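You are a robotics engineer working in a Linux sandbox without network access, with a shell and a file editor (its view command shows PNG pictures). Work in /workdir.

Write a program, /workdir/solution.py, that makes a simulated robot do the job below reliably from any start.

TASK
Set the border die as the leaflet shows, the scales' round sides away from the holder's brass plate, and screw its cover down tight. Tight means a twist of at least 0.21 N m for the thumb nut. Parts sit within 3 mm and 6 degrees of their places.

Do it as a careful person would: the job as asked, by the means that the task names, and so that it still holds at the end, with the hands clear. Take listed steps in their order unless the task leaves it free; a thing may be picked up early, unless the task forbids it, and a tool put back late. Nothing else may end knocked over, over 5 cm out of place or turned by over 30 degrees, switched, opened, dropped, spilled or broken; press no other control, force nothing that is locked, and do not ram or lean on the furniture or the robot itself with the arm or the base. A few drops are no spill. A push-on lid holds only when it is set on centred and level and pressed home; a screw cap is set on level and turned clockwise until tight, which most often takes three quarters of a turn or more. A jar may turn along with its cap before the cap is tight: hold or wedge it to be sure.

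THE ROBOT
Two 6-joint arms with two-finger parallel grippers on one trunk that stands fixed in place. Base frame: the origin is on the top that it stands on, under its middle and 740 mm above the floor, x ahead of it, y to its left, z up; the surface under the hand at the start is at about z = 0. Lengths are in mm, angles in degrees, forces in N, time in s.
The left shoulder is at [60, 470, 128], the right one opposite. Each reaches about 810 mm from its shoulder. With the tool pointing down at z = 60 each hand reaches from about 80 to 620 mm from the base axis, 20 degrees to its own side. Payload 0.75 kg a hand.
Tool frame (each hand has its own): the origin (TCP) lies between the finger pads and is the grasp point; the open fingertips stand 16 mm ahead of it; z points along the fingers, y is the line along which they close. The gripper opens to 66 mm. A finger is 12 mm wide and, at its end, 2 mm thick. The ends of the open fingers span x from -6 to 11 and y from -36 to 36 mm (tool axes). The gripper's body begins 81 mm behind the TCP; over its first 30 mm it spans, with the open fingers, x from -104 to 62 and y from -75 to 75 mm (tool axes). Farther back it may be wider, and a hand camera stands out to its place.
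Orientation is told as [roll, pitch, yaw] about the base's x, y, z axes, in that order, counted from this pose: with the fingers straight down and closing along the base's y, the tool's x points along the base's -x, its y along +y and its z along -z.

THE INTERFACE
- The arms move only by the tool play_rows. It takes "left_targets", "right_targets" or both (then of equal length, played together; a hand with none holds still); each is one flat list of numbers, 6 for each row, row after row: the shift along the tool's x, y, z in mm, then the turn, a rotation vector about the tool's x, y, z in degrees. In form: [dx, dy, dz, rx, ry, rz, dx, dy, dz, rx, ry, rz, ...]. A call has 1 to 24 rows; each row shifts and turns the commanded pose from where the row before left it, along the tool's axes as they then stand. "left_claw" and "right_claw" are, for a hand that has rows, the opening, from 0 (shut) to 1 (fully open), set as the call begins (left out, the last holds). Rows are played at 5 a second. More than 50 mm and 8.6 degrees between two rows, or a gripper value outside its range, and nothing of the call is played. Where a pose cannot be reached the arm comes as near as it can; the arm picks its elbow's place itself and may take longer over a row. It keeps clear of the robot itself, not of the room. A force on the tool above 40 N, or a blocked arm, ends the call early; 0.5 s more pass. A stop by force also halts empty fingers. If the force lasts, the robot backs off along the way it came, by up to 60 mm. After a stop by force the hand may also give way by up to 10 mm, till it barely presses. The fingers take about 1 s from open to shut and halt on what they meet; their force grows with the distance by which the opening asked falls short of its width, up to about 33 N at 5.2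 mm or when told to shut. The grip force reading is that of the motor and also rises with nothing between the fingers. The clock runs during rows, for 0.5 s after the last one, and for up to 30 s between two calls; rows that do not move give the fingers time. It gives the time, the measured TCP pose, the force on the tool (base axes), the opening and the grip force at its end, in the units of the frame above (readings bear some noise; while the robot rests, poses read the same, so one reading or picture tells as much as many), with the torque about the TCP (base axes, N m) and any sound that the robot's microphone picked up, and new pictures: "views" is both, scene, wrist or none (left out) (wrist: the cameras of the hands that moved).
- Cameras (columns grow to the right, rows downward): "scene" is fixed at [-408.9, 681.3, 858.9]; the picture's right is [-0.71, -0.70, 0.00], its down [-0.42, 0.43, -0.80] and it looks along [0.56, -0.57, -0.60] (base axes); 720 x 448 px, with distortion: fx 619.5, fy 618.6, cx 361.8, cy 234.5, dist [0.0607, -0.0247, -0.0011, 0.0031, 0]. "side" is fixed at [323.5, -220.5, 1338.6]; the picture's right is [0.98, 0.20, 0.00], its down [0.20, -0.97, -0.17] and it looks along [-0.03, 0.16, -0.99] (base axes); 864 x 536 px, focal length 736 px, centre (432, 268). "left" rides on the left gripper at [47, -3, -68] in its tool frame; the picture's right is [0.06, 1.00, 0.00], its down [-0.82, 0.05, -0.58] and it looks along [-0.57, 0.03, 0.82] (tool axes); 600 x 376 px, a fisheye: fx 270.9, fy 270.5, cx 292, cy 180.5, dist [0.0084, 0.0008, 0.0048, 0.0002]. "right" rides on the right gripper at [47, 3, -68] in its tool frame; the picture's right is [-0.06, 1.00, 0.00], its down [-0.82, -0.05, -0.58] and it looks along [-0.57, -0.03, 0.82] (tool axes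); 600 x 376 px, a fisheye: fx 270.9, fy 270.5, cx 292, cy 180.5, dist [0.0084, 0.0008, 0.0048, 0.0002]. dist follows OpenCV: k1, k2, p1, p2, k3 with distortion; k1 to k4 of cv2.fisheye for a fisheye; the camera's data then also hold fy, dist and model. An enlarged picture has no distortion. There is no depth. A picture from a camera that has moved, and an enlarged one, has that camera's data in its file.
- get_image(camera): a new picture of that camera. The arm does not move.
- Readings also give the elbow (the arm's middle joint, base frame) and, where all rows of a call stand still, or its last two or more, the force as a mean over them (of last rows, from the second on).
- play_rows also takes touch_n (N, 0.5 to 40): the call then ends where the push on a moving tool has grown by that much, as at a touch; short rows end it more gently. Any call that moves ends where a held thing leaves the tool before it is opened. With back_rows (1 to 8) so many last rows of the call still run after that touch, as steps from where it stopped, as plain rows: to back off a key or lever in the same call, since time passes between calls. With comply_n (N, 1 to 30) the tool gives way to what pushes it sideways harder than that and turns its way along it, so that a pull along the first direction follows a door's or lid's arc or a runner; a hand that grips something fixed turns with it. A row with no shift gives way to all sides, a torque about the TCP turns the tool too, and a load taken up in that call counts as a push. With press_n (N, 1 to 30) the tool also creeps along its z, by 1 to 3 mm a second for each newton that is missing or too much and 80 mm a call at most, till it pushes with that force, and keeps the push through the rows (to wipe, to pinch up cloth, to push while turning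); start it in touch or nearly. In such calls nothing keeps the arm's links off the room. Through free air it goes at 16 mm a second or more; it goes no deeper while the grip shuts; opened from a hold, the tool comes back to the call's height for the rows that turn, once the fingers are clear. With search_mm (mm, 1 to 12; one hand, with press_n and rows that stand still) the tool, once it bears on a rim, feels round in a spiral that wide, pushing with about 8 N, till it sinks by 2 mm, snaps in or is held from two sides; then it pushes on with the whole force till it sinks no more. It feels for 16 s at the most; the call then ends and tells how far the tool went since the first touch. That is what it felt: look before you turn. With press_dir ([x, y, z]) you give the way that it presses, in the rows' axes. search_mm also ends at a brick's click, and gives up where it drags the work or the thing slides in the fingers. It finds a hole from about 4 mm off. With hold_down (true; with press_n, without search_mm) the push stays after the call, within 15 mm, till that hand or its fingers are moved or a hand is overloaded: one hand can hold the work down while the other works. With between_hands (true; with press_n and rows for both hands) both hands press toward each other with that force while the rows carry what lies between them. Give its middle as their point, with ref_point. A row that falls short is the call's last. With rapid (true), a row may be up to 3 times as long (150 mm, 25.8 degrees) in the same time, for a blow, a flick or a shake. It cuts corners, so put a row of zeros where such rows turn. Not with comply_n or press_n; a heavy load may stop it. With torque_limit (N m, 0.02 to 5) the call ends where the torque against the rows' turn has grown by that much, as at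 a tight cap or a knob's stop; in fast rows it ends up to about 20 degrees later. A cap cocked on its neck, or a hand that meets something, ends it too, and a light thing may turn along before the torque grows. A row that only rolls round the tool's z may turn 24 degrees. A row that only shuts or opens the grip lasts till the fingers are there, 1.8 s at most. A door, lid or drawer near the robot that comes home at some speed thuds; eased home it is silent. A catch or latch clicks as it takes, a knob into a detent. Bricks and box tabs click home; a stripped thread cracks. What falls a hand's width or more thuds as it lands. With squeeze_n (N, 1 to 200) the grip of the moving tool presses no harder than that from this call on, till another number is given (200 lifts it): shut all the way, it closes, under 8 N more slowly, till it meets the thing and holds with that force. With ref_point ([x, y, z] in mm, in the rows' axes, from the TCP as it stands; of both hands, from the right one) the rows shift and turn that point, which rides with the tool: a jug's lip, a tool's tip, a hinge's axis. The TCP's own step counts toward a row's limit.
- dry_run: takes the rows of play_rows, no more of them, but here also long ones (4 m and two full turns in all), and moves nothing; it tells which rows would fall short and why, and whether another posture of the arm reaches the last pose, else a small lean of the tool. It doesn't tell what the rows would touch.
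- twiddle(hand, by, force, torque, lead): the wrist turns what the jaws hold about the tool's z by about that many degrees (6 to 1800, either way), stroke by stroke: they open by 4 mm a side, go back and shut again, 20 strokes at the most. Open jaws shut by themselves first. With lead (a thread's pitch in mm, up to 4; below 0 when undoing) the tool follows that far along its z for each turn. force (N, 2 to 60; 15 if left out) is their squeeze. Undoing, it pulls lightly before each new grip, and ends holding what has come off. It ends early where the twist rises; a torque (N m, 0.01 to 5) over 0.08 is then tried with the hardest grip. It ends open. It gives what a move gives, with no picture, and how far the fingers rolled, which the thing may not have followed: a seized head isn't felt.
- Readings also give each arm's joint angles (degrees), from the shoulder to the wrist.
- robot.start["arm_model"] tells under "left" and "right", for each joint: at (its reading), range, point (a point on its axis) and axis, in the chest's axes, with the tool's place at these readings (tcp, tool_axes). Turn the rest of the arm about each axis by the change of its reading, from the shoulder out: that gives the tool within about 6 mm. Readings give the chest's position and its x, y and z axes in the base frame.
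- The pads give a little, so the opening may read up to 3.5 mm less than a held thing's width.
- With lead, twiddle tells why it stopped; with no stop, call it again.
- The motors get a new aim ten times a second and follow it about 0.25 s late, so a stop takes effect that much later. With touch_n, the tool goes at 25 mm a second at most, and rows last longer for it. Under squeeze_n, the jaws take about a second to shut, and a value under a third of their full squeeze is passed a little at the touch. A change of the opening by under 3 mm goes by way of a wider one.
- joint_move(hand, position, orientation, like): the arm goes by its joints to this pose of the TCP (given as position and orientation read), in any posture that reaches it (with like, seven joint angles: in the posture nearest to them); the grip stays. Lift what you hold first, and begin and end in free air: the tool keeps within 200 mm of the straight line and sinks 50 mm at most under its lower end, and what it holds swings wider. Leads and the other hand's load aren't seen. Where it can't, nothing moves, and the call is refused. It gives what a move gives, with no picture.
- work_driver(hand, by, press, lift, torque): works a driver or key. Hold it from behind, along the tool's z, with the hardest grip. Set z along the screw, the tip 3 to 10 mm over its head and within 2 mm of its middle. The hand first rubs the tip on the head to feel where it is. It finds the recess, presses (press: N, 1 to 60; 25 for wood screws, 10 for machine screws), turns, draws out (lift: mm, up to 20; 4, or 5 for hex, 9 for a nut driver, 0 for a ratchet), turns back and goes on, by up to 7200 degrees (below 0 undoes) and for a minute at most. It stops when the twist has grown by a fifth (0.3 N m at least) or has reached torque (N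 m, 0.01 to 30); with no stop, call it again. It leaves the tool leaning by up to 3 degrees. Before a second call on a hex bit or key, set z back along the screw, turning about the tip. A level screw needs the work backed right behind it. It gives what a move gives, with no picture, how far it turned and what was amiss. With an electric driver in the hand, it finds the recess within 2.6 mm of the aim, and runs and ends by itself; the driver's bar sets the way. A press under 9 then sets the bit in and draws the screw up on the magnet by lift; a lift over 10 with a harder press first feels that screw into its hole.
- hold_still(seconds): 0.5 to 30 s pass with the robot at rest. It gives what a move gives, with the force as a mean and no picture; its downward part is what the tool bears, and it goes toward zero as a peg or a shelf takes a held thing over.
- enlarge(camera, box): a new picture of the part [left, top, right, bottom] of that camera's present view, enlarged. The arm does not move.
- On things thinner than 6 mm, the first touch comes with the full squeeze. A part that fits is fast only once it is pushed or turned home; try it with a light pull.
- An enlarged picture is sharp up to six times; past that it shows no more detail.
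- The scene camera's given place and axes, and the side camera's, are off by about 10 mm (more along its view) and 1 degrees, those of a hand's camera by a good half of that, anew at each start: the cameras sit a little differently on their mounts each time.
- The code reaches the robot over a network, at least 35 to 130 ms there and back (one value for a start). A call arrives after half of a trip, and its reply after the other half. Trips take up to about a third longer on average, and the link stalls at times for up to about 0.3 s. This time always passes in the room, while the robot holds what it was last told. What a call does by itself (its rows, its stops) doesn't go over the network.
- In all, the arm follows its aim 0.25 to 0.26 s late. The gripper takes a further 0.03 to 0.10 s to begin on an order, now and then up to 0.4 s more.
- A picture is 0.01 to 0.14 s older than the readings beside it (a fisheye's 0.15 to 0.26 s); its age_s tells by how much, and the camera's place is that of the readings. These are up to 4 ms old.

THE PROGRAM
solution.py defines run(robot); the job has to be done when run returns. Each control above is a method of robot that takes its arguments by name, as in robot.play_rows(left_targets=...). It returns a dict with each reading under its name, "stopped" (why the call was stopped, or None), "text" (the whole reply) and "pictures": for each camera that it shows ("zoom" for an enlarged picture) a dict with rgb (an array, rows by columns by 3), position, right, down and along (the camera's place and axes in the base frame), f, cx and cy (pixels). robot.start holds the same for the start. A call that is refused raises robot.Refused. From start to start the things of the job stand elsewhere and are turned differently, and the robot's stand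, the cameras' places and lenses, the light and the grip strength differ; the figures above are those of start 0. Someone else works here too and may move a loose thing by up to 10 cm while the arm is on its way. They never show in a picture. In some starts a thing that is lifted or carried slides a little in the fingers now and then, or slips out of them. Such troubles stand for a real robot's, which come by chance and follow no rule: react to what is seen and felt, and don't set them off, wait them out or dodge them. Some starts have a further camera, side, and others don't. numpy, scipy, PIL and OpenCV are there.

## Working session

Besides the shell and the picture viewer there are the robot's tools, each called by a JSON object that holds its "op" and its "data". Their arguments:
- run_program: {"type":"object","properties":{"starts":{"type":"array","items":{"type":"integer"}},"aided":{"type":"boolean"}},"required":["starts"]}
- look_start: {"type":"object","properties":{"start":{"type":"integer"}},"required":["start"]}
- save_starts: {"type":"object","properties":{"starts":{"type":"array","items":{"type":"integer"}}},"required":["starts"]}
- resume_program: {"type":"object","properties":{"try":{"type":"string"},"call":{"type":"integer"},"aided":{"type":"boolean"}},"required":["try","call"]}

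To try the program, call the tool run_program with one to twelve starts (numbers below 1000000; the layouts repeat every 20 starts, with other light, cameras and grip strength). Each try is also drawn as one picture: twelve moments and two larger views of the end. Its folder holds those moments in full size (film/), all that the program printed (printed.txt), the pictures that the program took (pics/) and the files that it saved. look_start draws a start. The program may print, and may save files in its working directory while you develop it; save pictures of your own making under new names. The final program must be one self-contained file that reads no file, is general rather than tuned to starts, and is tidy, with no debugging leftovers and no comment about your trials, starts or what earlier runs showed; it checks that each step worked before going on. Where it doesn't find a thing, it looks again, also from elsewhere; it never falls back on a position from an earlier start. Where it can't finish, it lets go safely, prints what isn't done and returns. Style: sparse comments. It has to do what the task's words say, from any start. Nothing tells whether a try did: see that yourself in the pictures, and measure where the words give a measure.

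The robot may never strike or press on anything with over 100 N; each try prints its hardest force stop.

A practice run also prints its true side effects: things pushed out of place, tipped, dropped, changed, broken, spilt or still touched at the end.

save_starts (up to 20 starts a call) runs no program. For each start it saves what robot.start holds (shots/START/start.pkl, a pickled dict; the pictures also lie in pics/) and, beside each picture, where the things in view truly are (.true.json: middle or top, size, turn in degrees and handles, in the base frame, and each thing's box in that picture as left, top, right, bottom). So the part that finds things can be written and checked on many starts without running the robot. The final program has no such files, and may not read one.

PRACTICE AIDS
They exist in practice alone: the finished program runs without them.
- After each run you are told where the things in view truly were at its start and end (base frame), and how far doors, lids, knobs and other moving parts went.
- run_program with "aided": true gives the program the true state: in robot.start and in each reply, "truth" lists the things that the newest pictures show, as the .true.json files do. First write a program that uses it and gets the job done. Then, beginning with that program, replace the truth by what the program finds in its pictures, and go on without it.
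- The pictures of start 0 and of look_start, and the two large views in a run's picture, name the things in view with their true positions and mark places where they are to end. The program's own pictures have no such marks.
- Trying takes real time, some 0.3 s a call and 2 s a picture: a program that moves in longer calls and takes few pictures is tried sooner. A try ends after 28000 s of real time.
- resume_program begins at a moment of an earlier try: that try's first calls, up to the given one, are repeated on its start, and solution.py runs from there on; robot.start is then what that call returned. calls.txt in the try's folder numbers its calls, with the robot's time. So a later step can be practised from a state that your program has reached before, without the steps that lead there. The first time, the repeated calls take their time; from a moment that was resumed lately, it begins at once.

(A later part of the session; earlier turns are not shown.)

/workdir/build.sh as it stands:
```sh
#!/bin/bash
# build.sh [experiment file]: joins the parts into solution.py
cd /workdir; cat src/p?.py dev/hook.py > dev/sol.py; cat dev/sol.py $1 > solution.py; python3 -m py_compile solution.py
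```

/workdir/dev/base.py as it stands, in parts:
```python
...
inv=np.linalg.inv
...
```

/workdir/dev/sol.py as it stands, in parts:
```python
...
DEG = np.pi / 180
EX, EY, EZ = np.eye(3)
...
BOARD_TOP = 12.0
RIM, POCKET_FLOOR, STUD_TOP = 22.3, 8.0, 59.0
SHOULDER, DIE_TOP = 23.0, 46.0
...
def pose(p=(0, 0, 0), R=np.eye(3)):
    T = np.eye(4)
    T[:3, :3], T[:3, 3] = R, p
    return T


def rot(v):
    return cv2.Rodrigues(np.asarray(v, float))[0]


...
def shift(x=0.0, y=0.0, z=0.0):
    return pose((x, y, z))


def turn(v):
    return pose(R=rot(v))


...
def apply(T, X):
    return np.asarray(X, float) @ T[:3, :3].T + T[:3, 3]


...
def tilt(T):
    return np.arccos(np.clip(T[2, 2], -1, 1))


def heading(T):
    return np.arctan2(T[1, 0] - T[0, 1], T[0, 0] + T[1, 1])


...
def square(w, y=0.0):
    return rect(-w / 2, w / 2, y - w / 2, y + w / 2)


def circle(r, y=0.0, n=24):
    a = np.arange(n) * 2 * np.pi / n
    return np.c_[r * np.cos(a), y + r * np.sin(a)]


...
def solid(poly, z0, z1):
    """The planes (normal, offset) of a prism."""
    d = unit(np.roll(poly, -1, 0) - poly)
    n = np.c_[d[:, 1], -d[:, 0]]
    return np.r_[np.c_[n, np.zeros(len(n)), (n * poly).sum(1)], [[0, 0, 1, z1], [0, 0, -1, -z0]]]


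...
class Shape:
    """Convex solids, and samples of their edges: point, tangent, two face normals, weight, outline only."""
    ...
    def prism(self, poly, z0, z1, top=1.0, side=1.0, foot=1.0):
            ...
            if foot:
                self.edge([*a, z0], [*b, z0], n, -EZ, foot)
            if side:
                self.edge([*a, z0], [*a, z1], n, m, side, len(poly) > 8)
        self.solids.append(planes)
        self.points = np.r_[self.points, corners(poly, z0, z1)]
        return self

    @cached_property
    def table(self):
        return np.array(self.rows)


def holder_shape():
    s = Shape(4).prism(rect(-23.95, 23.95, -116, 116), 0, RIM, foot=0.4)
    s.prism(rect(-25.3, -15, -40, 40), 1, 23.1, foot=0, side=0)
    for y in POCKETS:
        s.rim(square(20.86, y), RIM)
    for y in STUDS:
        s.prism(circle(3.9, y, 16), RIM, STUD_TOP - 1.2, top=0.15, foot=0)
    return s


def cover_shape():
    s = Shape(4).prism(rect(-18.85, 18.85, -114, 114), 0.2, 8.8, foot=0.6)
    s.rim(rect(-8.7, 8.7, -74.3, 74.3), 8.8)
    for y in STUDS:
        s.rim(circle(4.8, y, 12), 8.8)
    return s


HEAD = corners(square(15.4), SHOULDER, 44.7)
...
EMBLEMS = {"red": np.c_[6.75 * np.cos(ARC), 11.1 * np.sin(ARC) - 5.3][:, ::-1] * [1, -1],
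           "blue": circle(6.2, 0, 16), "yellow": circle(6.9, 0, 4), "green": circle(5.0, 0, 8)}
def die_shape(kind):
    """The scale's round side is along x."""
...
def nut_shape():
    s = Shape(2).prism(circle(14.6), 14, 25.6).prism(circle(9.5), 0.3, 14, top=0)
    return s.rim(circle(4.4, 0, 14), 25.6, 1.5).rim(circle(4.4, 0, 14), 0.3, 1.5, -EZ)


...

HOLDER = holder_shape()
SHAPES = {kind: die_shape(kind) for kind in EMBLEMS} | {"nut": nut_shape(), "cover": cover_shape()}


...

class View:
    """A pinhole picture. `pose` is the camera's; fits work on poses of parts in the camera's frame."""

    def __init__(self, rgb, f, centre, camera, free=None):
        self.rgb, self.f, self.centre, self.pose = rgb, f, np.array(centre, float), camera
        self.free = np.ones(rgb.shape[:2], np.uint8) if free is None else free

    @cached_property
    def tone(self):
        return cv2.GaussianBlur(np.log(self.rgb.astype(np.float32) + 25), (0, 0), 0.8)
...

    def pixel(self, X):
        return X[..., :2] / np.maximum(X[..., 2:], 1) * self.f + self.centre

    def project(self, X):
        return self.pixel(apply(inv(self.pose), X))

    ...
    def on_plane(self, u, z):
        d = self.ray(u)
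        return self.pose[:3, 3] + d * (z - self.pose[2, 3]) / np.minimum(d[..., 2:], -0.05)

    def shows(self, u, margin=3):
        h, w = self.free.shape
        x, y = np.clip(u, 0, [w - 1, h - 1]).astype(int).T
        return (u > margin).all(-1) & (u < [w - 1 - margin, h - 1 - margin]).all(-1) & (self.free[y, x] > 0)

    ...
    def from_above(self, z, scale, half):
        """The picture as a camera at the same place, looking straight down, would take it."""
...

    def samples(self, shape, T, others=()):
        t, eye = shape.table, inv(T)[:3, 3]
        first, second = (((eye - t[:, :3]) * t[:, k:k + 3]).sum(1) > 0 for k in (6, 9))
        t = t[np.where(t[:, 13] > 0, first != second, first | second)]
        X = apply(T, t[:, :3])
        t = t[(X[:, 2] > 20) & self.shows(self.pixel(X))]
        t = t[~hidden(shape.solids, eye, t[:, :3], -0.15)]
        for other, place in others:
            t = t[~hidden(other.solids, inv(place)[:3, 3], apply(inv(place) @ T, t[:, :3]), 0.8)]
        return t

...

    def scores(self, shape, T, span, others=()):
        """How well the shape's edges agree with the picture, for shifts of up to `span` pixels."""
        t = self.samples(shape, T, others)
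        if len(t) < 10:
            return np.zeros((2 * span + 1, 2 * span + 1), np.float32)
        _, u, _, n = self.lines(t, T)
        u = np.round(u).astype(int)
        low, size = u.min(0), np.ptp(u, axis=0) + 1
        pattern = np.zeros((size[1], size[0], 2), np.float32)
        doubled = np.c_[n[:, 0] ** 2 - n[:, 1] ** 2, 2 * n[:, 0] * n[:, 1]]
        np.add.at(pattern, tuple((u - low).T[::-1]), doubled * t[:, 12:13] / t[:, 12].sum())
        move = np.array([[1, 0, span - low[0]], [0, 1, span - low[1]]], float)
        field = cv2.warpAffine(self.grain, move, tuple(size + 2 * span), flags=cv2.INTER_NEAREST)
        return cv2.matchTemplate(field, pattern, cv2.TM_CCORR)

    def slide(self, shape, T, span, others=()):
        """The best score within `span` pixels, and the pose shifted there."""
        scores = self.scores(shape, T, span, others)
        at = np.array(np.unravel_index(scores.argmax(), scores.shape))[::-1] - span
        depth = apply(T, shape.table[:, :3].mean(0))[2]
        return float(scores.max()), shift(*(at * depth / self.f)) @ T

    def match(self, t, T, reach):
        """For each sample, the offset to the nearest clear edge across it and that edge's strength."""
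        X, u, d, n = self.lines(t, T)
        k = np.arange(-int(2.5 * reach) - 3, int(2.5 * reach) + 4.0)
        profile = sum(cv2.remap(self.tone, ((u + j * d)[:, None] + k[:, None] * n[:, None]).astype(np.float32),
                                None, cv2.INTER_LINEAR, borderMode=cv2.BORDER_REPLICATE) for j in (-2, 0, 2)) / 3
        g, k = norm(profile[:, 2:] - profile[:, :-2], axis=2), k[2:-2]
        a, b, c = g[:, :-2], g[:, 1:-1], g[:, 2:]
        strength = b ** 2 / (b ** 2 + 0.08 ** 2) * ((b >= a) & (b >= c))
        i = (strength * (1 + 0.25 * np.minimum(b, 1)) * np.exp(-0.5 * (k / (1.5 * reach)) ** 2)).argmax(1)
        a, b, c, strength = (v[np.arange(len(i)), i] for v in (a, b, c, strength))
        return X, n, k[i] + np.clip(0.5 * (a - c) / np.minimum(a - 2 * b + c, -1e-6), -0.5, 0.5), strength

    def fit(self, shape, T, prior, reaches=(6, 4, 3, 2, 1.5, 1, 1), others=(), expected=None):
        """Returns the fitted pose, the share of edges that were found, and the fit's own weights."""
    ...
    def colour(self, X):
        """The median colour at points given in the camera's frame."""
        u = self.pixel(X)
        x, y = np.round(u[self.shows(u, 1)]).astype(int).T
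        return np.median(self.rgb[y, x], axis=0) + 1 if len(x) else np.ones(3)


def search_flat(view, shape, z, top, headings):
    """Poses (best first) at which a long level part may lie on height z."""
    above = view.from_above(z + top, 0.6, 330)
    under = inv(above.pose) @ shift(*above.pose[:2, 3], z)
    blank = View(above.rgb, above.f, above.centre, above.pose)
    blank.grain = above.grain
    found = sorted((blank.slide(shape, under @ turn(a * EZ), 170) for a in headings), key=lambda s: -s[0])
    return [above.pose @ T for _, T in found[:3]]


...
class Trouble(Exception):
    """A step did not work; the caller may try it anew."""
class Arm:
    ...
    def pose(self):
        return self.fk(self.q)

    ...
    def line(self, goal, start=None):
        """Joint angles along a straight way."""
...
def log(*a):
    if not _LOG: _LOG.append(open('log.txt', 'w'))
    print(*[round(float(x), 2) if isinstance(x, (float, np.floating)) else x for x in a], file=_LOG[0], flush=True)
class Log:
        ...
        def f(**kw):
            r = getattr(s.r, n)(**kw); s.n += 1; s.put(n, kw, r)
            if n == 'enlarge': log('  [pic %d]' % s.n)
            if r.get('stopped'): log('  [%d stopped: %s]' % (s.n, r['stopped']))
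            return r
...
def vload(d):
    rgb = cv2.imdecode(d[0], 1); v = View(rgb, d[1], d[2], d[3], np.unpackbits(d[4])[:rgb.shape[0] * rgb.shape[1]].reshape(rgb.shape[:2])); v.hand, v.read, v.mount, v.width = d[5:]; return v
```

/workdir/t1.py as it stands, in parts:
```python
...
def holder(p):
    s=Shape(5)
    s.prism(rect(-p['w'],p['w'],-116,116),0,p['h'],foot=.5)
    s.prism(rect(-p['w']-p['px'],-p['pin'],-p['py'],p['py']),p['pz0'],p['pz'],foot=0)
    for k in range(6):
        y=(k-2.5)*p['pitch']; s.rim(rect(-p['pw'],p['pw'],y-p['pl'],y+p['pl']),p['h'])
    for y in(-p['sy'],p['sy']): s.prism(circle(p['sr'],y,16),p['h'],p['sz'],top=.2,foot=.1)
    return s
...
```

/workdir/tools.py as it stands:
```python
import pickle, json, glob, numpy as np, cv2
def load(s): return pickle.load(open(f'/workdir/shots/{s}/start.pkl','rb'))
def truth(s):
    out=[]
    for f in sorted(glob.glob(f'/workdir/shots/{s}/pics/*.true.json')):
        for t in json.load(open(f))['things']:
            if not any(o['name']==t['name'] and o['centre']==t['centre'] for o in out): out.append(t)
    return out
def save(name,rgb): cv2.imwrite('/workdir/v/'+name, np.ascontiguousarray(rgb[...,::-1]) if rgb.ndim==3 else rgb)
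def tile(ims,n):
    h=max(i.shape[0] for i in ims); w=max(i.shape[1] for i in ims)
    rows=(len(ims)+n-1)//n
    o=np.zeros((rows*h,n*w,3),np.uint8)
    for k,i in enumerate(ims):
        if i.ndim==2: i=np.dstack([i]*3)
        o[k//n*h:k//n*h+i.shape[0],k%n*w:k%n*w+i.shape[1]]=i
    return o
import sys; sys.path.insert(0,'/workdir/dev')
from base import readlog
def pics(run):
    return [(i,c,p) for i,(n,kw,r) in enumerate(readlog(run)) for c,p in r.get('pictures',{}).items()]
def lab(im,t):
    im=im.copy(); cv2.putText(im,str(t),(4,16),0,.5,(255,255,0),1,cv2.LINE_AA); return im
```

View /workdir/v/s.png

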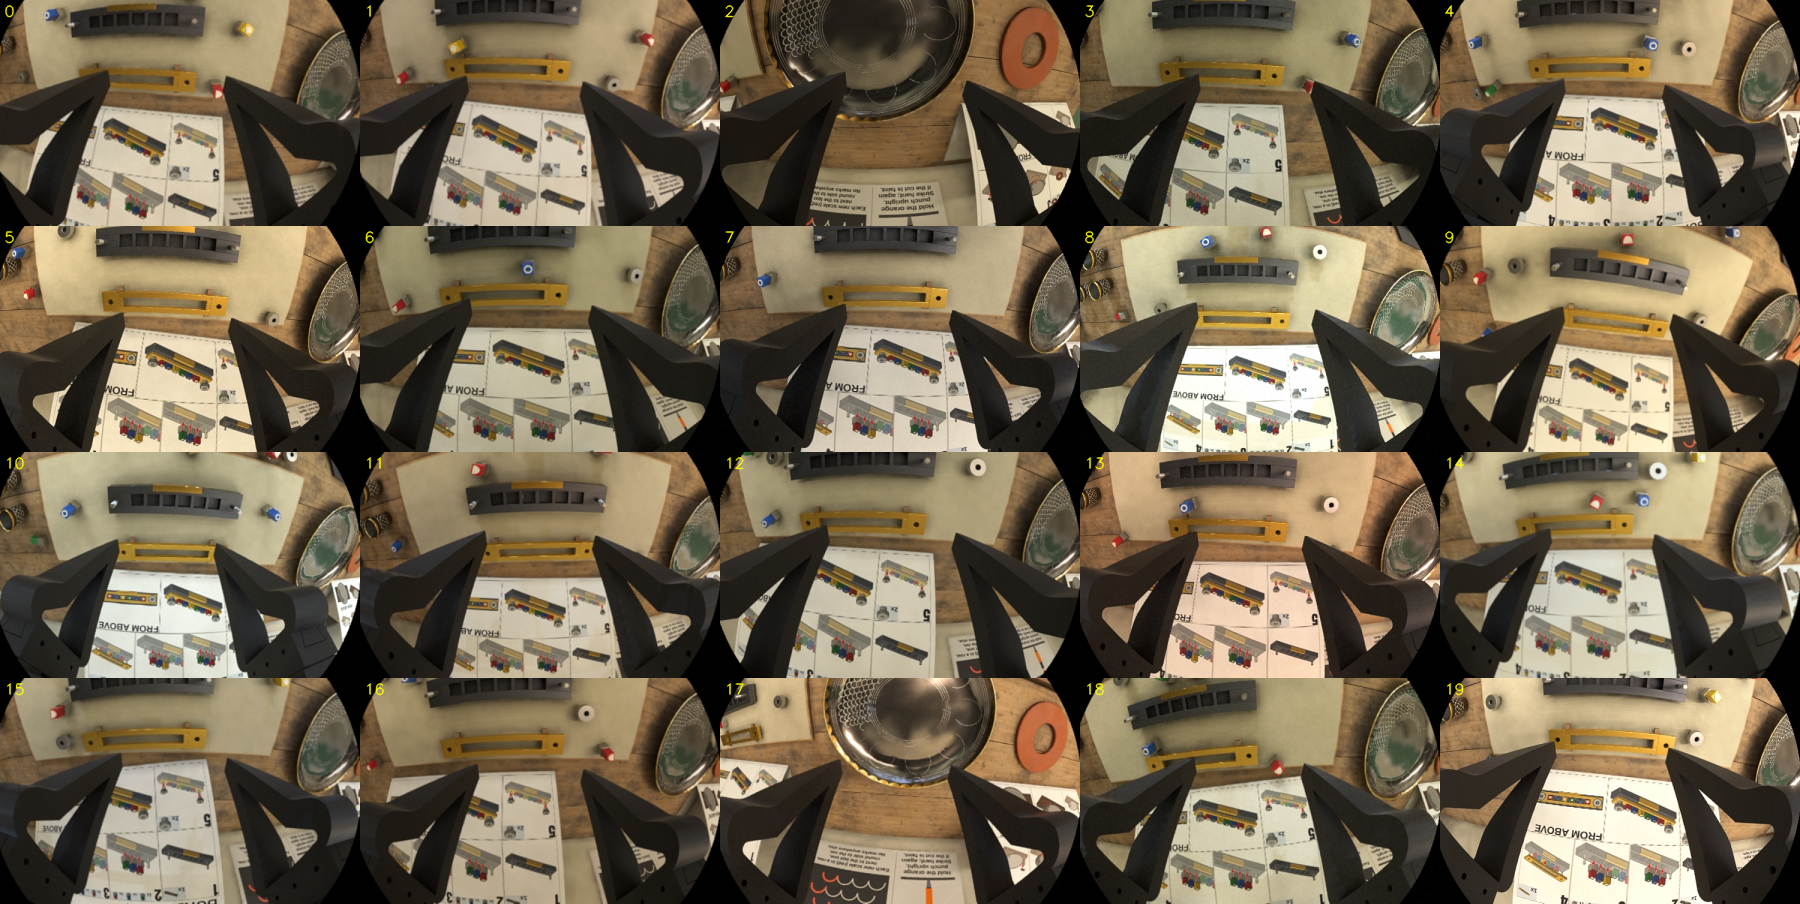

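```bash
cd /workdir; python3 - <<'E'
s=open('src/p1.py').read()
s=s.replace("RIM, POCKET_FLOOR, STUD_TOP = 22.3, 8.0, 59.0","RIM, POCKET_FLOOR, STUD_TOP = 22.3, 10.0, 59.0")
s=s.replace('''HOLDER = holder_shape()
SHAPES = {kind: die_shape(kind) for kind in EMBLEMS} | {"nut": nut_shape(), "cover": cover_shape()}
''','''def block(near, far, step):
    """Points that fill a tapering block, given by (x0, x1, y0, y1, z) of its two ends."""
    layers = np.linspace(near, far, int(abs(far[4] - near[4]) / step) + 2)
    return np.array([[x, y, z] for x0, x1, y0, y1, z in layers for x in np.linspace(x0, x1, int((x1 - x0) / step) + 2)
                     for y in np.linspace(y0, y1, int((y1 - y0) / step) + 2)])


FINGER_SECTIONS = (-1.6, 8.4, 0, 1.6, 16), (-9, 12.6, 0, 11.2, -5), (-22, 20, 4, 26, -40), (-30, 33, 6, 26, -58)
FINGER = np.concatenate([block(a, b, step) for a, b, step in zip(FINGER_SECTIONS, FINGER_SECTIONS[1:], (6, 11, 14))])
PALM = np.concatenate([block((*section, z0), (*section, z1), 17) for section, z0, z1 in (
    ((-36, 30, -78, 78), -81, -97), ((36, 66, -20, 20), -70, -103), ((-120, -40, -22, 22), -103, -153),
    ((-33, 33, -33, 33), -115, -250))])


def hand_points(width):
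    finger = FINGER + [0, width / 2, 0]
    return np.r_[finger, finger * [1, -1, 1], PALM]


HOLDER = holder_shape()
SHAPES = {kind: die_shape(kind) for kind in EMBLEMS} | {
    "nut": nut_shape(), "cover": cover_shape(), "tumbler": Shape(3).prism(circle(24), 0, 58, side=0.3, foot=0)}
''')
open('src/p1.py','w').write(s)

s=open('src/p2.py').read()
s=s.replace('''    def samples(self, shape, T, others=()):
''','''    def samples(self, shape, T, others=(), anywhere=False):
''').replace("t = t[(X[:, 2] > 20) & self.shows(self.pixel(X))]","t = t[(X[:, 2] > 20) & (anywhere | self.shows(self.pixel(X)))]")
s=s.replace('''    def scores(self, shape, T, span, others=()):
        """How well the shape's edges agree with the picture, for shifts of up to `span` pixels."""
        t = self.samples(shape, T, others)
''','''    def scores(self, t, T, span):
        """How well edge samples agree with the picture, for shifts of up to `span` pixels."""
''')
a=s.index("    def slide(self"); b=s.index("    def match(self")
s=s[:a]+'''    def shifted(self, shape, T, pixels):
        return shift(*(pixels * apply(T, shape.table[:, :3].mean(0))[2] / self.f)) @ T

    def slide(self, shape, T, span, others=()):
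        """The best score within `span` pixels, and the pose shifted there."""
        _, best, _, at = cv2.minMaxLoc(self.scores(self.samples(shape, T, others), T, span))
        return best, self.shifted(shape, T, np.array(at) - span)

'''+s[b:]
s=s.replace('''    def pixel(self, X):''','''    @cached_property
    def hsv(self):
        return cv2.cvtColor(cv2.GaussianBlur(self.rgb.astype(np.float32), (0, 0), 0.7) + 2, cv2.COLOR_RGB2HSV)

    def pixel(self, X):''')
a=s.index("def search_flat(")
s=s[:a].rstrip('\n')+'''

    def patches(self, kind):
        """Convex outlines of the patches that have a die's colour."""
        hue, spread_, vivid = HUES[kind]
        h, s, v = cv2.split(self.hsv)
        mask = ((abs((h - hue + 180) % 360 - 180) < spread_) & (s > vivid) & (v > 28)) * self.free
        mask = cv2.morphologyEx(mask, cv2.MORPH_CLOSE, np.ones((3, 3)))
        mask = cv2.morphologyEx(mask, cv2.MORPH_OPEN, np.ones((2, 2)), anchor=(0, 0))
        outlines = cv2.findContours(mask, cv2.RETR_EXTERNAL, cv2.CHAIN_APPROX_SIMPLE)[0]
        return [cv2.convexHull(c).astype(np.float32) for c in outlines if cv2.contourArea(c) > 40]

    def overlap(self, X, outline):
        hull = cv2.convexHull(self.pixel(X).astype(np.float32))
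        common = cv2.intersectConvexConvex(hull, outline)[0]
        return common / (cv2.contourArea(hull) + cv2.contourArea(outline) - common)

    def sweep(self, shape, z, turns, scale, tiles=1, peaks=1, count=3):
        """Poses (best first) at which the shape may rest on height z, turned in one of the given ways."""
        above, half = self.from_above(z + 20, scale, 330), 280 / tiles
        span, found = int(half * scale) + 2, []
        for x, y in np.ndindex(tiles, tiles):
            middle = above.pose[:2, 3] + (2 * np.array([x, y]) + 1 - tiles) * half
            for R in turns:
                T = inv(above.pose) @ pose([*middle, z - lowest(shape, R)], R)
                scores = above.scores(above.samples(shape, T, anywhere=True), T, span)
                for _ in range(peaks):
                    _, best, _, at = cv2.minMaxLoc(scores)
                    found.append((best, above.pose @ above.shifted(shape, T, np.array(at) - span)))
                    cv2.circle(scores, at, int(15 * scale), 0, -1)
        kept = []
        for best, T in sorted(found, key=lambda f: -f[0]):
            if best > 0.1 and len(kept) < count and sum(norm(T[:3, 3] - K[:3, 3]) < 25 for K in kept) < 3:
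                kept.append(T)
        return [inv(self.pose) @ T for T in kept]
'''
s=s.replace('''class View:
''','''HUES = {"red": (-2, 15, 0.45), "yellow": (52, 11, 0.58), "green": (130, 40, 0.3), "blue": (218, 26, 0.3)}


class View:
''').replace("spread_","leeway")
open('src/p2.py','w').write(s)
s=open('src/p1.py').read()
s=s.replace('''def holder_shape():''','''def lowest(shape, R):
    return (shape.points @ R[2]).min()


def holder_shape():''')
open('src/p1.py','w').write(s)
E
mv src/p4.py dev/p4_old.py
cat > src/p4.py <<'E'


# ---------------------------------------------------------------- the scene

def rests(tilts, headings, rolls):
    return [rot(h * DEG * EZ) @ rot(t * DEG * EX) @ rot(r * DEG * EZ) for t in tilts for h in headings for r in rolls]


DIE_RESTS = (rests([0], range(0, 90, 10), [0]), rests([90], range(0, 360, 10), [0]),
             rests([35, 58, 73, 107], range(0, 360, 15), [0, 30, 60]))
BOARD_COLOUR = np.array([1.0, 0.94, 0.68])


class Part:
    """A thing that was found. `place` is its pose in the holder's frame once it has been set."""

    def __init__(self, kind, where, quality):
        self.kind, self.shape, self.pose, self.quality, self.place = kind, SHAPES[kind], where, quality, None
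        self.failures = 0

    @property
    def middle(self):
        return apply(self.pose, self.shape.points.mean(0))


def moved(planes, T):
    normals = planes[:, :3] @ T[:3, :3].T
    return np.c_[normals, planes[:, 3] + normals @ T[:3, 3]]


def level(T):
    return pose(T[:3, 3], rot(heading(T) * EZ))


def round_side(view, T):
    """Turns a red die's pose so that x is the scale's round side; also tells how clearly that shows."""
    def contrast(T):
        flat, bowed = (view.colour(apply(T, [[x, y, DIE_TOP - 0.5]])) for x, y in ((-3.9, 5), (4.1, 5.2)))
        return flat[1] / flat[0] - bowed[1] / bowed[0]

    turns = [T @ turn(k * np.pi / 2 * EZ) for k in range(4)]
    scores = [(contrast(T) + contrast(T @ np.diag([1, -1, 1, 1]))) / 2 for T in turns]
    return turns[np.argmax(scores)], max(scores)


class Scene:
    def __init__(self):
        self.holder, self.board, self.parts = None, None, []
        self.fixed = [solid(square(4000), -100, 0), solid(circle(60, 0, 8), 0, 900)]

    def move_holder(self, T):
        self.holder = T
        for part in self.parts:
            if part.place is not None:
                part.pose = T @ part.place

    def things(self, without=None):
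        return [(HOLDER, self.holder)] + [(p.shape, p.pose) for p in self.parts if p is not without]

    def in_front(self, view, point, without=None):
        """The things near a point, as they lie in a camera's frame."""
        return [(shape, inv(view.pose) @ T) for shape, T in self.things(without)
                if shape is not without and norm(apply(T, shape.points) - point, axis=1).min() < 140]

    def obstacles(self, without=None):
        """All solids' planes in one array, and where each solid begins in it."""
        solids = self.fixed + [moved(planes, T) for shape, T in self.things(without) for planes in shape.solids]
        return np.concatenate(solids).astype(np.float32), np.cumsum([0] + [len(s) for s in solids[:-1]])

    def outside_board(self, point):
        return (self.board[:-2, :2] @ point[:2] - self.board[:-2, 3]).max()

    def supports(self, point):
        outside, local = self.outside_board(point), abs(apply(inv(self.holder), point))
        heights = [0.0] * int(outside > -25) + [BOARD_TOP] * int(outside < 25)
        return heights + [BOARD_TOP + POCKET_FLOOR, BOARD_TOP + RIM] * int(local[0] < 35 and local[1] < 125)

    def plausible(self, point):
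        """Whether a loose part can lie there: not on the leaflet or inside the furniture."""
        return -8 < point[2] < 110 and point[0] > 40 and abs(point[1]) < 600 and all(
            (planes[:, :3] @ point - planes[:, 3]).max() > 0 for planes in self.fixed[1:2] + self.fixed[3:])

    def map_out(self, views):
        """Finds the board and the leaflet's foot in a mosaic of the views."""
        X = np.stack(np.meshgrid(np.arange(60, 620, 2.0), np.arange(-520, 520, 2.0), 5, indexing="ij"), -1)[:, :, 0]
        votes = np.zeros((3, *X.shape[:2]))
        for view in views:
            u = view.project(X)
            h, s, v = cv2.split(cv2.remap(view.hsv, u.astype(np.float32), None, cv2.INTER_NEAREST))
            weight = view.shows(u.reshape(-1, 2)).reshape(h.shape) / norm(X - view.pose[:3, 3], axis=2) ** 6
            board = (abs(h - 52) < 13) & (s > 0.2) & (s < 0.52)
            paper = (s < 0.17) & (v > 0.8 * np.median(v[board & (weight > 0)] if board.any() else v))
            votes += weight * np.array([board, paper, ~board & ~paper])
        board, paper = (cv2.morphologyEx((votes[k] > 0.5 * votes.sum(0)).astype(np.uint8), cv2.MORPH_OPEN,
                                         np.ones(size)) for k, size in ((0, (11, 11)), (1, (2, 5))))
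        outlines = cv2.findContours(board, cv2.RETR_EXTERNAL, cv2.CHAIN_APPROX_SIMPLE)[0]
        if not outlines:
            raise Trouble("the work board was not found")
        box = cv2.boxPoints(cv2.minAreaRect(max(outlines, key=cv2.contourArea)))[::-1, ::-1] * 2 + X[0, 0, :2]
        self.board = solid(box, -50, BOARD_TOP)
        self.board[:4, 3] += 4
        self.fixed = self.fixed[:2] + [self.board]
        paper[X[..., 0] < box[:, 0].max() - 20] = 0
        columns = np.flatnonzero(paper.any(0))
        foot = X[paper.argmax(0)[columns], columns, :2]
        log("board", box.ravel())
        if len(foot) > 60:
            lines = [(slope, x) for slope in np.arange(-0.25, 0.25, 0.01) for x in np.arange(400, 600, 2)]
            slope, x = max(lines, key=lambda line: (abs(foot @ [1, -line[0]] - line[1]) < 3).sum())
            foot = foot[abs(foot @ [1, -slope] - x) < 4]
            (slope, x), ends = np.polyfit(foot[:, 1], foot[:, 0], 1), np.percentile(foot[:, 1], [1, 99]) + [-12, 12]
            stand = np.array([[-0.892, 0, 0.452, 3], [1, 0, 0, 250], [0, 1, 0, ends[1]], [0, -1, 0, -ends[0]],
                              [0, 0, 1, 275]])
            self.fixed.append(moved(stand, pose([x, 0, 5], rot(-slope * EZ))))
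            log("leaflet", x, slope / DEG, ends)

    def find_dies(self, view, kind, near=None):
        shape, centre = SHAPES[kind], HEAD.mean(0)
        for outline in view.patches(kind):
            moments = cv2.moments(outline)
            u = np.array([moments["m10"], moments["m01"]]) / moments["m00"]
            point = view.on_plane(u, 30)
            scale = view.f / apply(inv(view.pose), point)[2]
            if not 110 < moments["m00"] / scale ** 2 < 1500 or not self.plausible(view.on_plane(u, 20)) or (
                    near is not None and norm(point - near) > 60):
                continue
            fits, others = [], self.in_front(view, point, HOLDER if False else None)[:1]
            for group, bonus, count in zip(DIE_RESTS, (0.06, 0.04, 0), (8, 16, 40)):
                guesses = [inv(view.pose) @ pose(view.on_plane(u, z - lowest(shape, R) + R[2] @ centre) - R @ centre, R)
                           for R in group for z in self.supports(point)]
                guesses.sort(key=lambda T: -view.overlap(apply(T, HEAD), outline))
                slid = sorted((view.slide(shape, T, int(2 * scale) + 1, others) for T in guesses[:count]),
                              key=lambda s: -s[0])
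                for _, T in slid[:3]:
                    prior = np.diag(1 / np.r_[4, 4, 4, np.array([3, 3, 6]) * DEG] ** 2)
                    T, quality, _ = view.fit(shape, T, prior, np.maximum(np.array([2, 1.5, 1, 0.7, 0.5, 0.3]) * scale, 1), others)
                    fits.append((quality * view.overlap(apply(T, HEAD), outline) ** 0.5 + bonus, T))
                if max(f[0] for f in fits) > 0.85:
                    break
            quality, T = max(fits, key=lambda f: f[0])
            if kind == "red":
                T = round_side(view, T)[0]
            yield Part(kind, view.pose @ T, quality)
E
cat > t13.py <<'E'
import sys,time; sys.path.insert(0,'dev')
import sol
from sol import *
from tools import *
sol.log=print
def loads(f):
    o=[]
    with open(f,'rb') as h:
        while True:
            try: o.append(pickle.load(h))
            except EOFError: return o
def setup(run):
    vs=[vload(d) for d in loads(run+'/survey.pkl')]; sc=Scene(); sc.holder=loads(run+'/holder.pkl')[0]
    for hand in ('left','right'):
        v=[v for v in vs if v.hand==hand][1]
        c=v.colour(apply(inv(v.pose)@sc.holder,[[x,y,0] for x in (-60,-45,45,60) for y in range(-110,111,20)])); g=BOARD_COLOUR/c; g/=g.max()
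        for v in vs:
            if v.hand==hand: v.rgb=(v.rgb*g).astype(np.uint8)
    return vs,sc
if __name__=='__main__':
  for s in (2,5):
    vs,sc=setup(f'runs/006_start{s}'); t0=time.time(); sc.map_out(vs); print(time.time()-t0)
    tr=truth(s)
    for i,v in enumerate(vs):
        for k in HUES:
            for p in sc.find_dies(v,k):
                t=min(tr,key=lambda t:norm(p.middle-t['centre']))
                print(i,k,round(p.quality,2),p.middle.round(),round(tilt(p.pose)/DEG),round(heading(p.pose)/DEG),'|',t['name'][:6],(p.middle-t['centre']).round(),t['tilt'],t['yaw'])
    print(time.time()-t0)
E
./build.sh; python3 t13.py
```

```text
board [ 447.01  213.31  210.14  217.72  199.64 -345.92  436.5  -350.33]
leaflet 493.92812999248684 -0.6851346928771974 [-315.96  511.96]
0.2490689754486084
0 red 0.44 [1005. -258.   38.] 2 -142 | slotte [ 603. -188.   13.] 0 -90.0
0 red 0.74 [449. 116.  38.] 2 161 | red sc [10.  9.  3.] 0 71.0
0 yellow 0.48 [898. -12.   9.] 91 124 | red sc [ 459. -119.  -26.] 0 71.0
0 yellow 0.51 [ 591. -351.   10.] 90 3 | green  [277.  23. -13.] 0 -146.0
0 yellow 0.27 [285. -58.  45.] 90 4 | die ho [-9. 12.  3.] 0 -90.0
1 red 0.76 [452. 117.  37.] 2 161 | red sc [13. 10.  2.] 0 71.0
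1 red 0.89 [190.  50.  35.] 0 17 | red sc [ 7.  4. 12.] 0 -75.0
1 yellow 0.26 [279. -69.  30.] 91 8 | die ho [-15.   1. -12.] 0 -90.0
1 yellow 0.81 [220. 129.  42.] 1 75 | yellow [6. 3. 7.] 0 70.0
1 blue 0.9 [ 151. -142.    9.] 90 -108 | blue r [-5.  7. -1.] 90 -108.0
2 red 0.69 [452. 112.  38.] 1 162 | red sc [13.  5.  3.] 0 71.0
2 red 0.87 [191.  50.  37.] 1 14 | red sc [ 8.  4. 14.] 0 -75.0
2 yellow 0.5 [488. 317.   8.] 91 108 | unfini [ 113. -108.  -13.] 0 -150.0
2 yellow 0.47 [280. -52.  30.] 90 -4 | die ho [-14.  18. -12.] 0 -90.0
2 yellow 0.74 [219. 130.  43.] 1 76 | yellow [5. 4. 8.] 0 70.0
3 red 0.73 [447. 112.  36.] 1 161 | red sc [8. 5. 1.] 0 71.0
3 yellow 0.28 [464. 314.   9.] 90 -58 | unfini [  89. -111.  -12.] 0 -150.0
4 red 0.38 [864.  34.  34.] 1 81 | red sc [425. -73.  -1.] 0 71.0
4 red 0.46 [ 832. -248.   35.] 1 141 | slotte [ 430. -178.   10.] 0 -90.0
4 red 0.7 [439. 105.  48.] 0 -109 | red sc [ 0. -2. 13.] 0 71.0
4 yellow 0.57 [ 870. -202.   31.] 1 52 | slotte [ 468. -132.    6.] 0 -90.0
4 yellow 0.4 [ 408. -169.   32.] 74 64 | slotte [  6. -99.   7.] 0 -90.0
4 yellow 0.36 [ 391. -174.   21.] 91 10 | slotte [ -11. -104.   -4.] 0 -90.0
4 yellow 0.15 [287. -91.  65.] 1 16 | die ho [ -7. -21.  23.] 0 -90.0
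4 green 0.51 [824. -38.  22.] 0 60 | red sc [ 385. -145.  -13.] 0 71.0
4 green 0.53 [ 838. -169.   13.] 90 80 | slotte [436. -99. -12.] 0 -90.0
4 blue 0.53 [ 856. -230.   39.] 1 49 | slotte [ 454. -160.   14.] 0 -90.0
4 blue 0.48 [842.  -2.  36.] 1 80 | red sc [ 403. -109.    1.] 0 71.0
4 blue 0.77 [ 295. -288.   50.] 1 47 | blue r [-0.  2. 15.] 0 -44.0
5 red 0.86 [184.  47.  35.] 1 14 | red sc [ 1.  1. 12.] 0 -75.0
5 yellow 0.33 [ 303. -468.    8.] 90 10 | tumble [ -3. -36. -21.] 0 -90.0
5 yellow 0.22 [271. -67.  44.] 34 1 | die ho [-23.   3.   2.] 0 -90.0
5 yellow 0.24 [268. -48.  54.] 34 1 | die ho [-26.  22.  12.] 0 -90.0
5 green 0.72 [ 313. -373.   23.] 1 30 | green  [-1.  1. -0.] 0 -146.0
5 blue 0.66 [ 293. -289.   50.] 1 35 | blue r [-2.  1. 15.] 0 -44.0
5 blue 0.78 [ 142. -144.   10.] 90 -106 | blue r [-14.   5.  -0.] 90 -108.0
6 yellow 0.46 [279. -91.  23.] 90 179 | die ho [-15. -21. -19.] 0 -90.0
6 yellow 0.4 [279. -53.  27.] 107 -119 | die ho [-15.  17. -15.] 0 -90.0
6 green 0.58 [ 313. -373.   24.] 1 40 | green  [-1.  1.  1.] 0 -146.0
6 blue 0.68 [ 295. -290.   50.] 0 44 | blue r [-0. -0. 15.] 0 -44.0
6 blue 0.72 [ 143. -144.    9.] 91 -108 | blue r [-13.   5.  -1.] 90 -108.0
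7 yellow 0.26 [389. -71.  21.] 90 173 | slotte [-13.  -1.  -4.] 0 -90.0
7 yellow 0.18 [ 272. -463.   11.] 90 -110 | tumble [-34. -31. -18.] 0 -90.0
7 green 0.9 [ 314. -373.   23.] 1 33 | green  [0. 1. 0.] 0 -146.0
7 blue 0.76 [ 295. -289.   49.] 0 47 | blue r [-0.  1. 14.] 0 -44.0
7.178504228591919
board [ 435.66 -247.96  429.93  304.28  191.25  301.81  196.97 -250.44]
leaflet 472.1802525134703 4.950135885022014 [-176.04  248.04]
0.19195246696472168
0 red 0.46 [881.  22.  35.] 0 -138 | border [309. -10. -98.] 0 -95.0
0 yellow 0.51 [816. 228.  22.] 74 -175 | border [ 244.  196. -111.] 0 -95.0
0 yellow 0.18 [266.  29.  34.] 89 -18 | die ho [-28.  -1.  -8.] 0 -90.0
0 green 0.49 [828. -24.  21.] 0 42 | border [ 256.  -56. -112.] 0 -95.0
0 blue 0.55 [853.  -0.  37.] 0 49 | border [281. -32. -96.] 0 -95.0
1 red 0.87 [213. 104.  48.] 1 -43 | red sc [-9. -6. 13.] 0 -132.0
1 yellow 0.39 [266.  -3.  23.] 90 8 | die ho [-28. -33. -19.] 0 -90.0
1 yellow 0.84 [172. 162.  30.] 0 39 | yellow [-8. -4.  7.] 0 -50.0
1 green 0.82 [151.   8.  23.] 0 5 | green  [-11.  -3.   0.] 0 97.0
1 blue 0.41 [ 129. -104.    9.] 90 -102 | blue r [-27.  -1.  -1.] 90 0.0
2 red 0.77 [212. 100.  38.] 1 -44 | red sc [-10. -10.   3.] 0 -132.0
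2 yellow 0.33 [491. 409.  31.] 0 18 | thumb  [ 75. 157.   6.] 0 178.0
2 yellow 0.31 [403. -14.  26.] 106 76 | slotte [  1. -44.   1.] 0 -90.0
2 yellow 0.25 [376.  43.  27.] 108 -134 | slotte [-26.  13.   2.] 0 -90.0
2 yellow 0.41 [376. -19.  24.] 107 32 | slotte [-26. -49.  -1.] 0 -90.0
2 yellow 0.54 [268.  19.  22.] 90 171 | die ho [-26. -11. -20.] 0 -90.0
2 yellow 0.87 [171. 163.  30.] 0 38 | yellow [-9. -3.  7.] 0 -50.0
3 yellow 0.44 [799.  91.   7.] 90 153 | border [ 227.   59. -126.] 0 -95.0
3 yellow 0.32 [534. 530.  26.] 59 13 | thumb  [118. 278.   1.] 0 178.0
3 yellow 0.4 [535. 507.  12.] 107 -131 | thumb  [119. 255. -13.] 0 178.0
4 red 0.44 [908. 317.  37.] 35 -58 | border [336. 285. -96.] 0 -95.0
4 red 0.42 [827.  13.  35.] 1 -129 | border [255. -19. -98.] 0 -95.0
4 red 0.44 [ 378. -269.   23.] 74 42 | red sc [ 2. -3.  0.] 0 64.0
4 yellow 0.5 [882.  85.  28.] 1 71 | border [ 310.   53. -105.] 0 -95.0
4 yellow 0.19 [406.  53.  43.] 1 58 | slotte [ 4. 23. 18.] 0 -90.0
4 yellow 0.19 [382.  36.  43.] 1 75 | slotte [-20.   6.  18.] 0 -90.0
4 green 0.51 [844. 243.  22.] 1 11 | border [ 272.  211. -111.] 0 -95.0
4 green 0.48 [812. 102.  26.] 36 -2 | border [ 240.   70. -107.] 0 -95.0
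4 blue 0.48 [851.  50.  37.] 0 72 | border [279.  18. -96.] 0 -95.0
4 blue 0.55 [870. 283.  37.] 1 21 | border [298. 251. -96.] 0 -95.0
5 red 0.79 [220. 108.  47.] 0 -41 | red sc [-2. -2. 12.] 0 -132.0
5 yellow 0.31 [410. -26.  26.] 108 44 | slotte [  8. -56.   1.] 0 -90.0
5 yellow 0.62 [177. 162.  30.] 1 36 | yellow [-3. -4.  7.] 0 -50.0
5 green 0.79 [159.   9.  22.] 0 8 | green  [-3. -2. -1.] 0 97.0
5 blue 0.74 [ 279. -279.   39.] 0 45 | blue r [-4.  1. 16.] 0 -134.0
5 blue 0.73 [ 139. -104.    8.] 89 -98 | blue r [-17.  -1.  -2.] 90 0.0
6 red 0.67 [ 369. -267.   37.] 1 157 | red sc [-7. -1. 14.] 0 64.0
6 green 0.38 [161.   6.  25.] 37 4 | green  [-1. -5.  2.] 0 97.0
6 blue 0.71 [ 279. -281.   39.] 0 48 | blue r [-4. -1. 16.] 0 -134.0
6 blue 0.74 [ 138. -103.    8.] 92 -97 | blue r [-18.  -0.  -2.] 90 0.0
7 red 0.79 [ 373. -265.   47.] 2 154 | red sc [-3.  1. 24.] 0 64.0
7 yellow 0.42 [789.  24.  12.] 89 159 | border [ 217.   -8. -121.] 0 -95.0
7 yellow 0.56 [729. -83.  22.] 74 -11 | border [ 157. -115. -111.] 0 -95.0
7 yellow 0.3 [385.  23.  22.] 91 170 | slotte [-17.  -7.  -3.] 0 -90.0
7 blue 0.84 [ 281. -282.   38.] 0 46 | blue r [-2. -2. 15.] 0 -134.0
6.569787263870239
```

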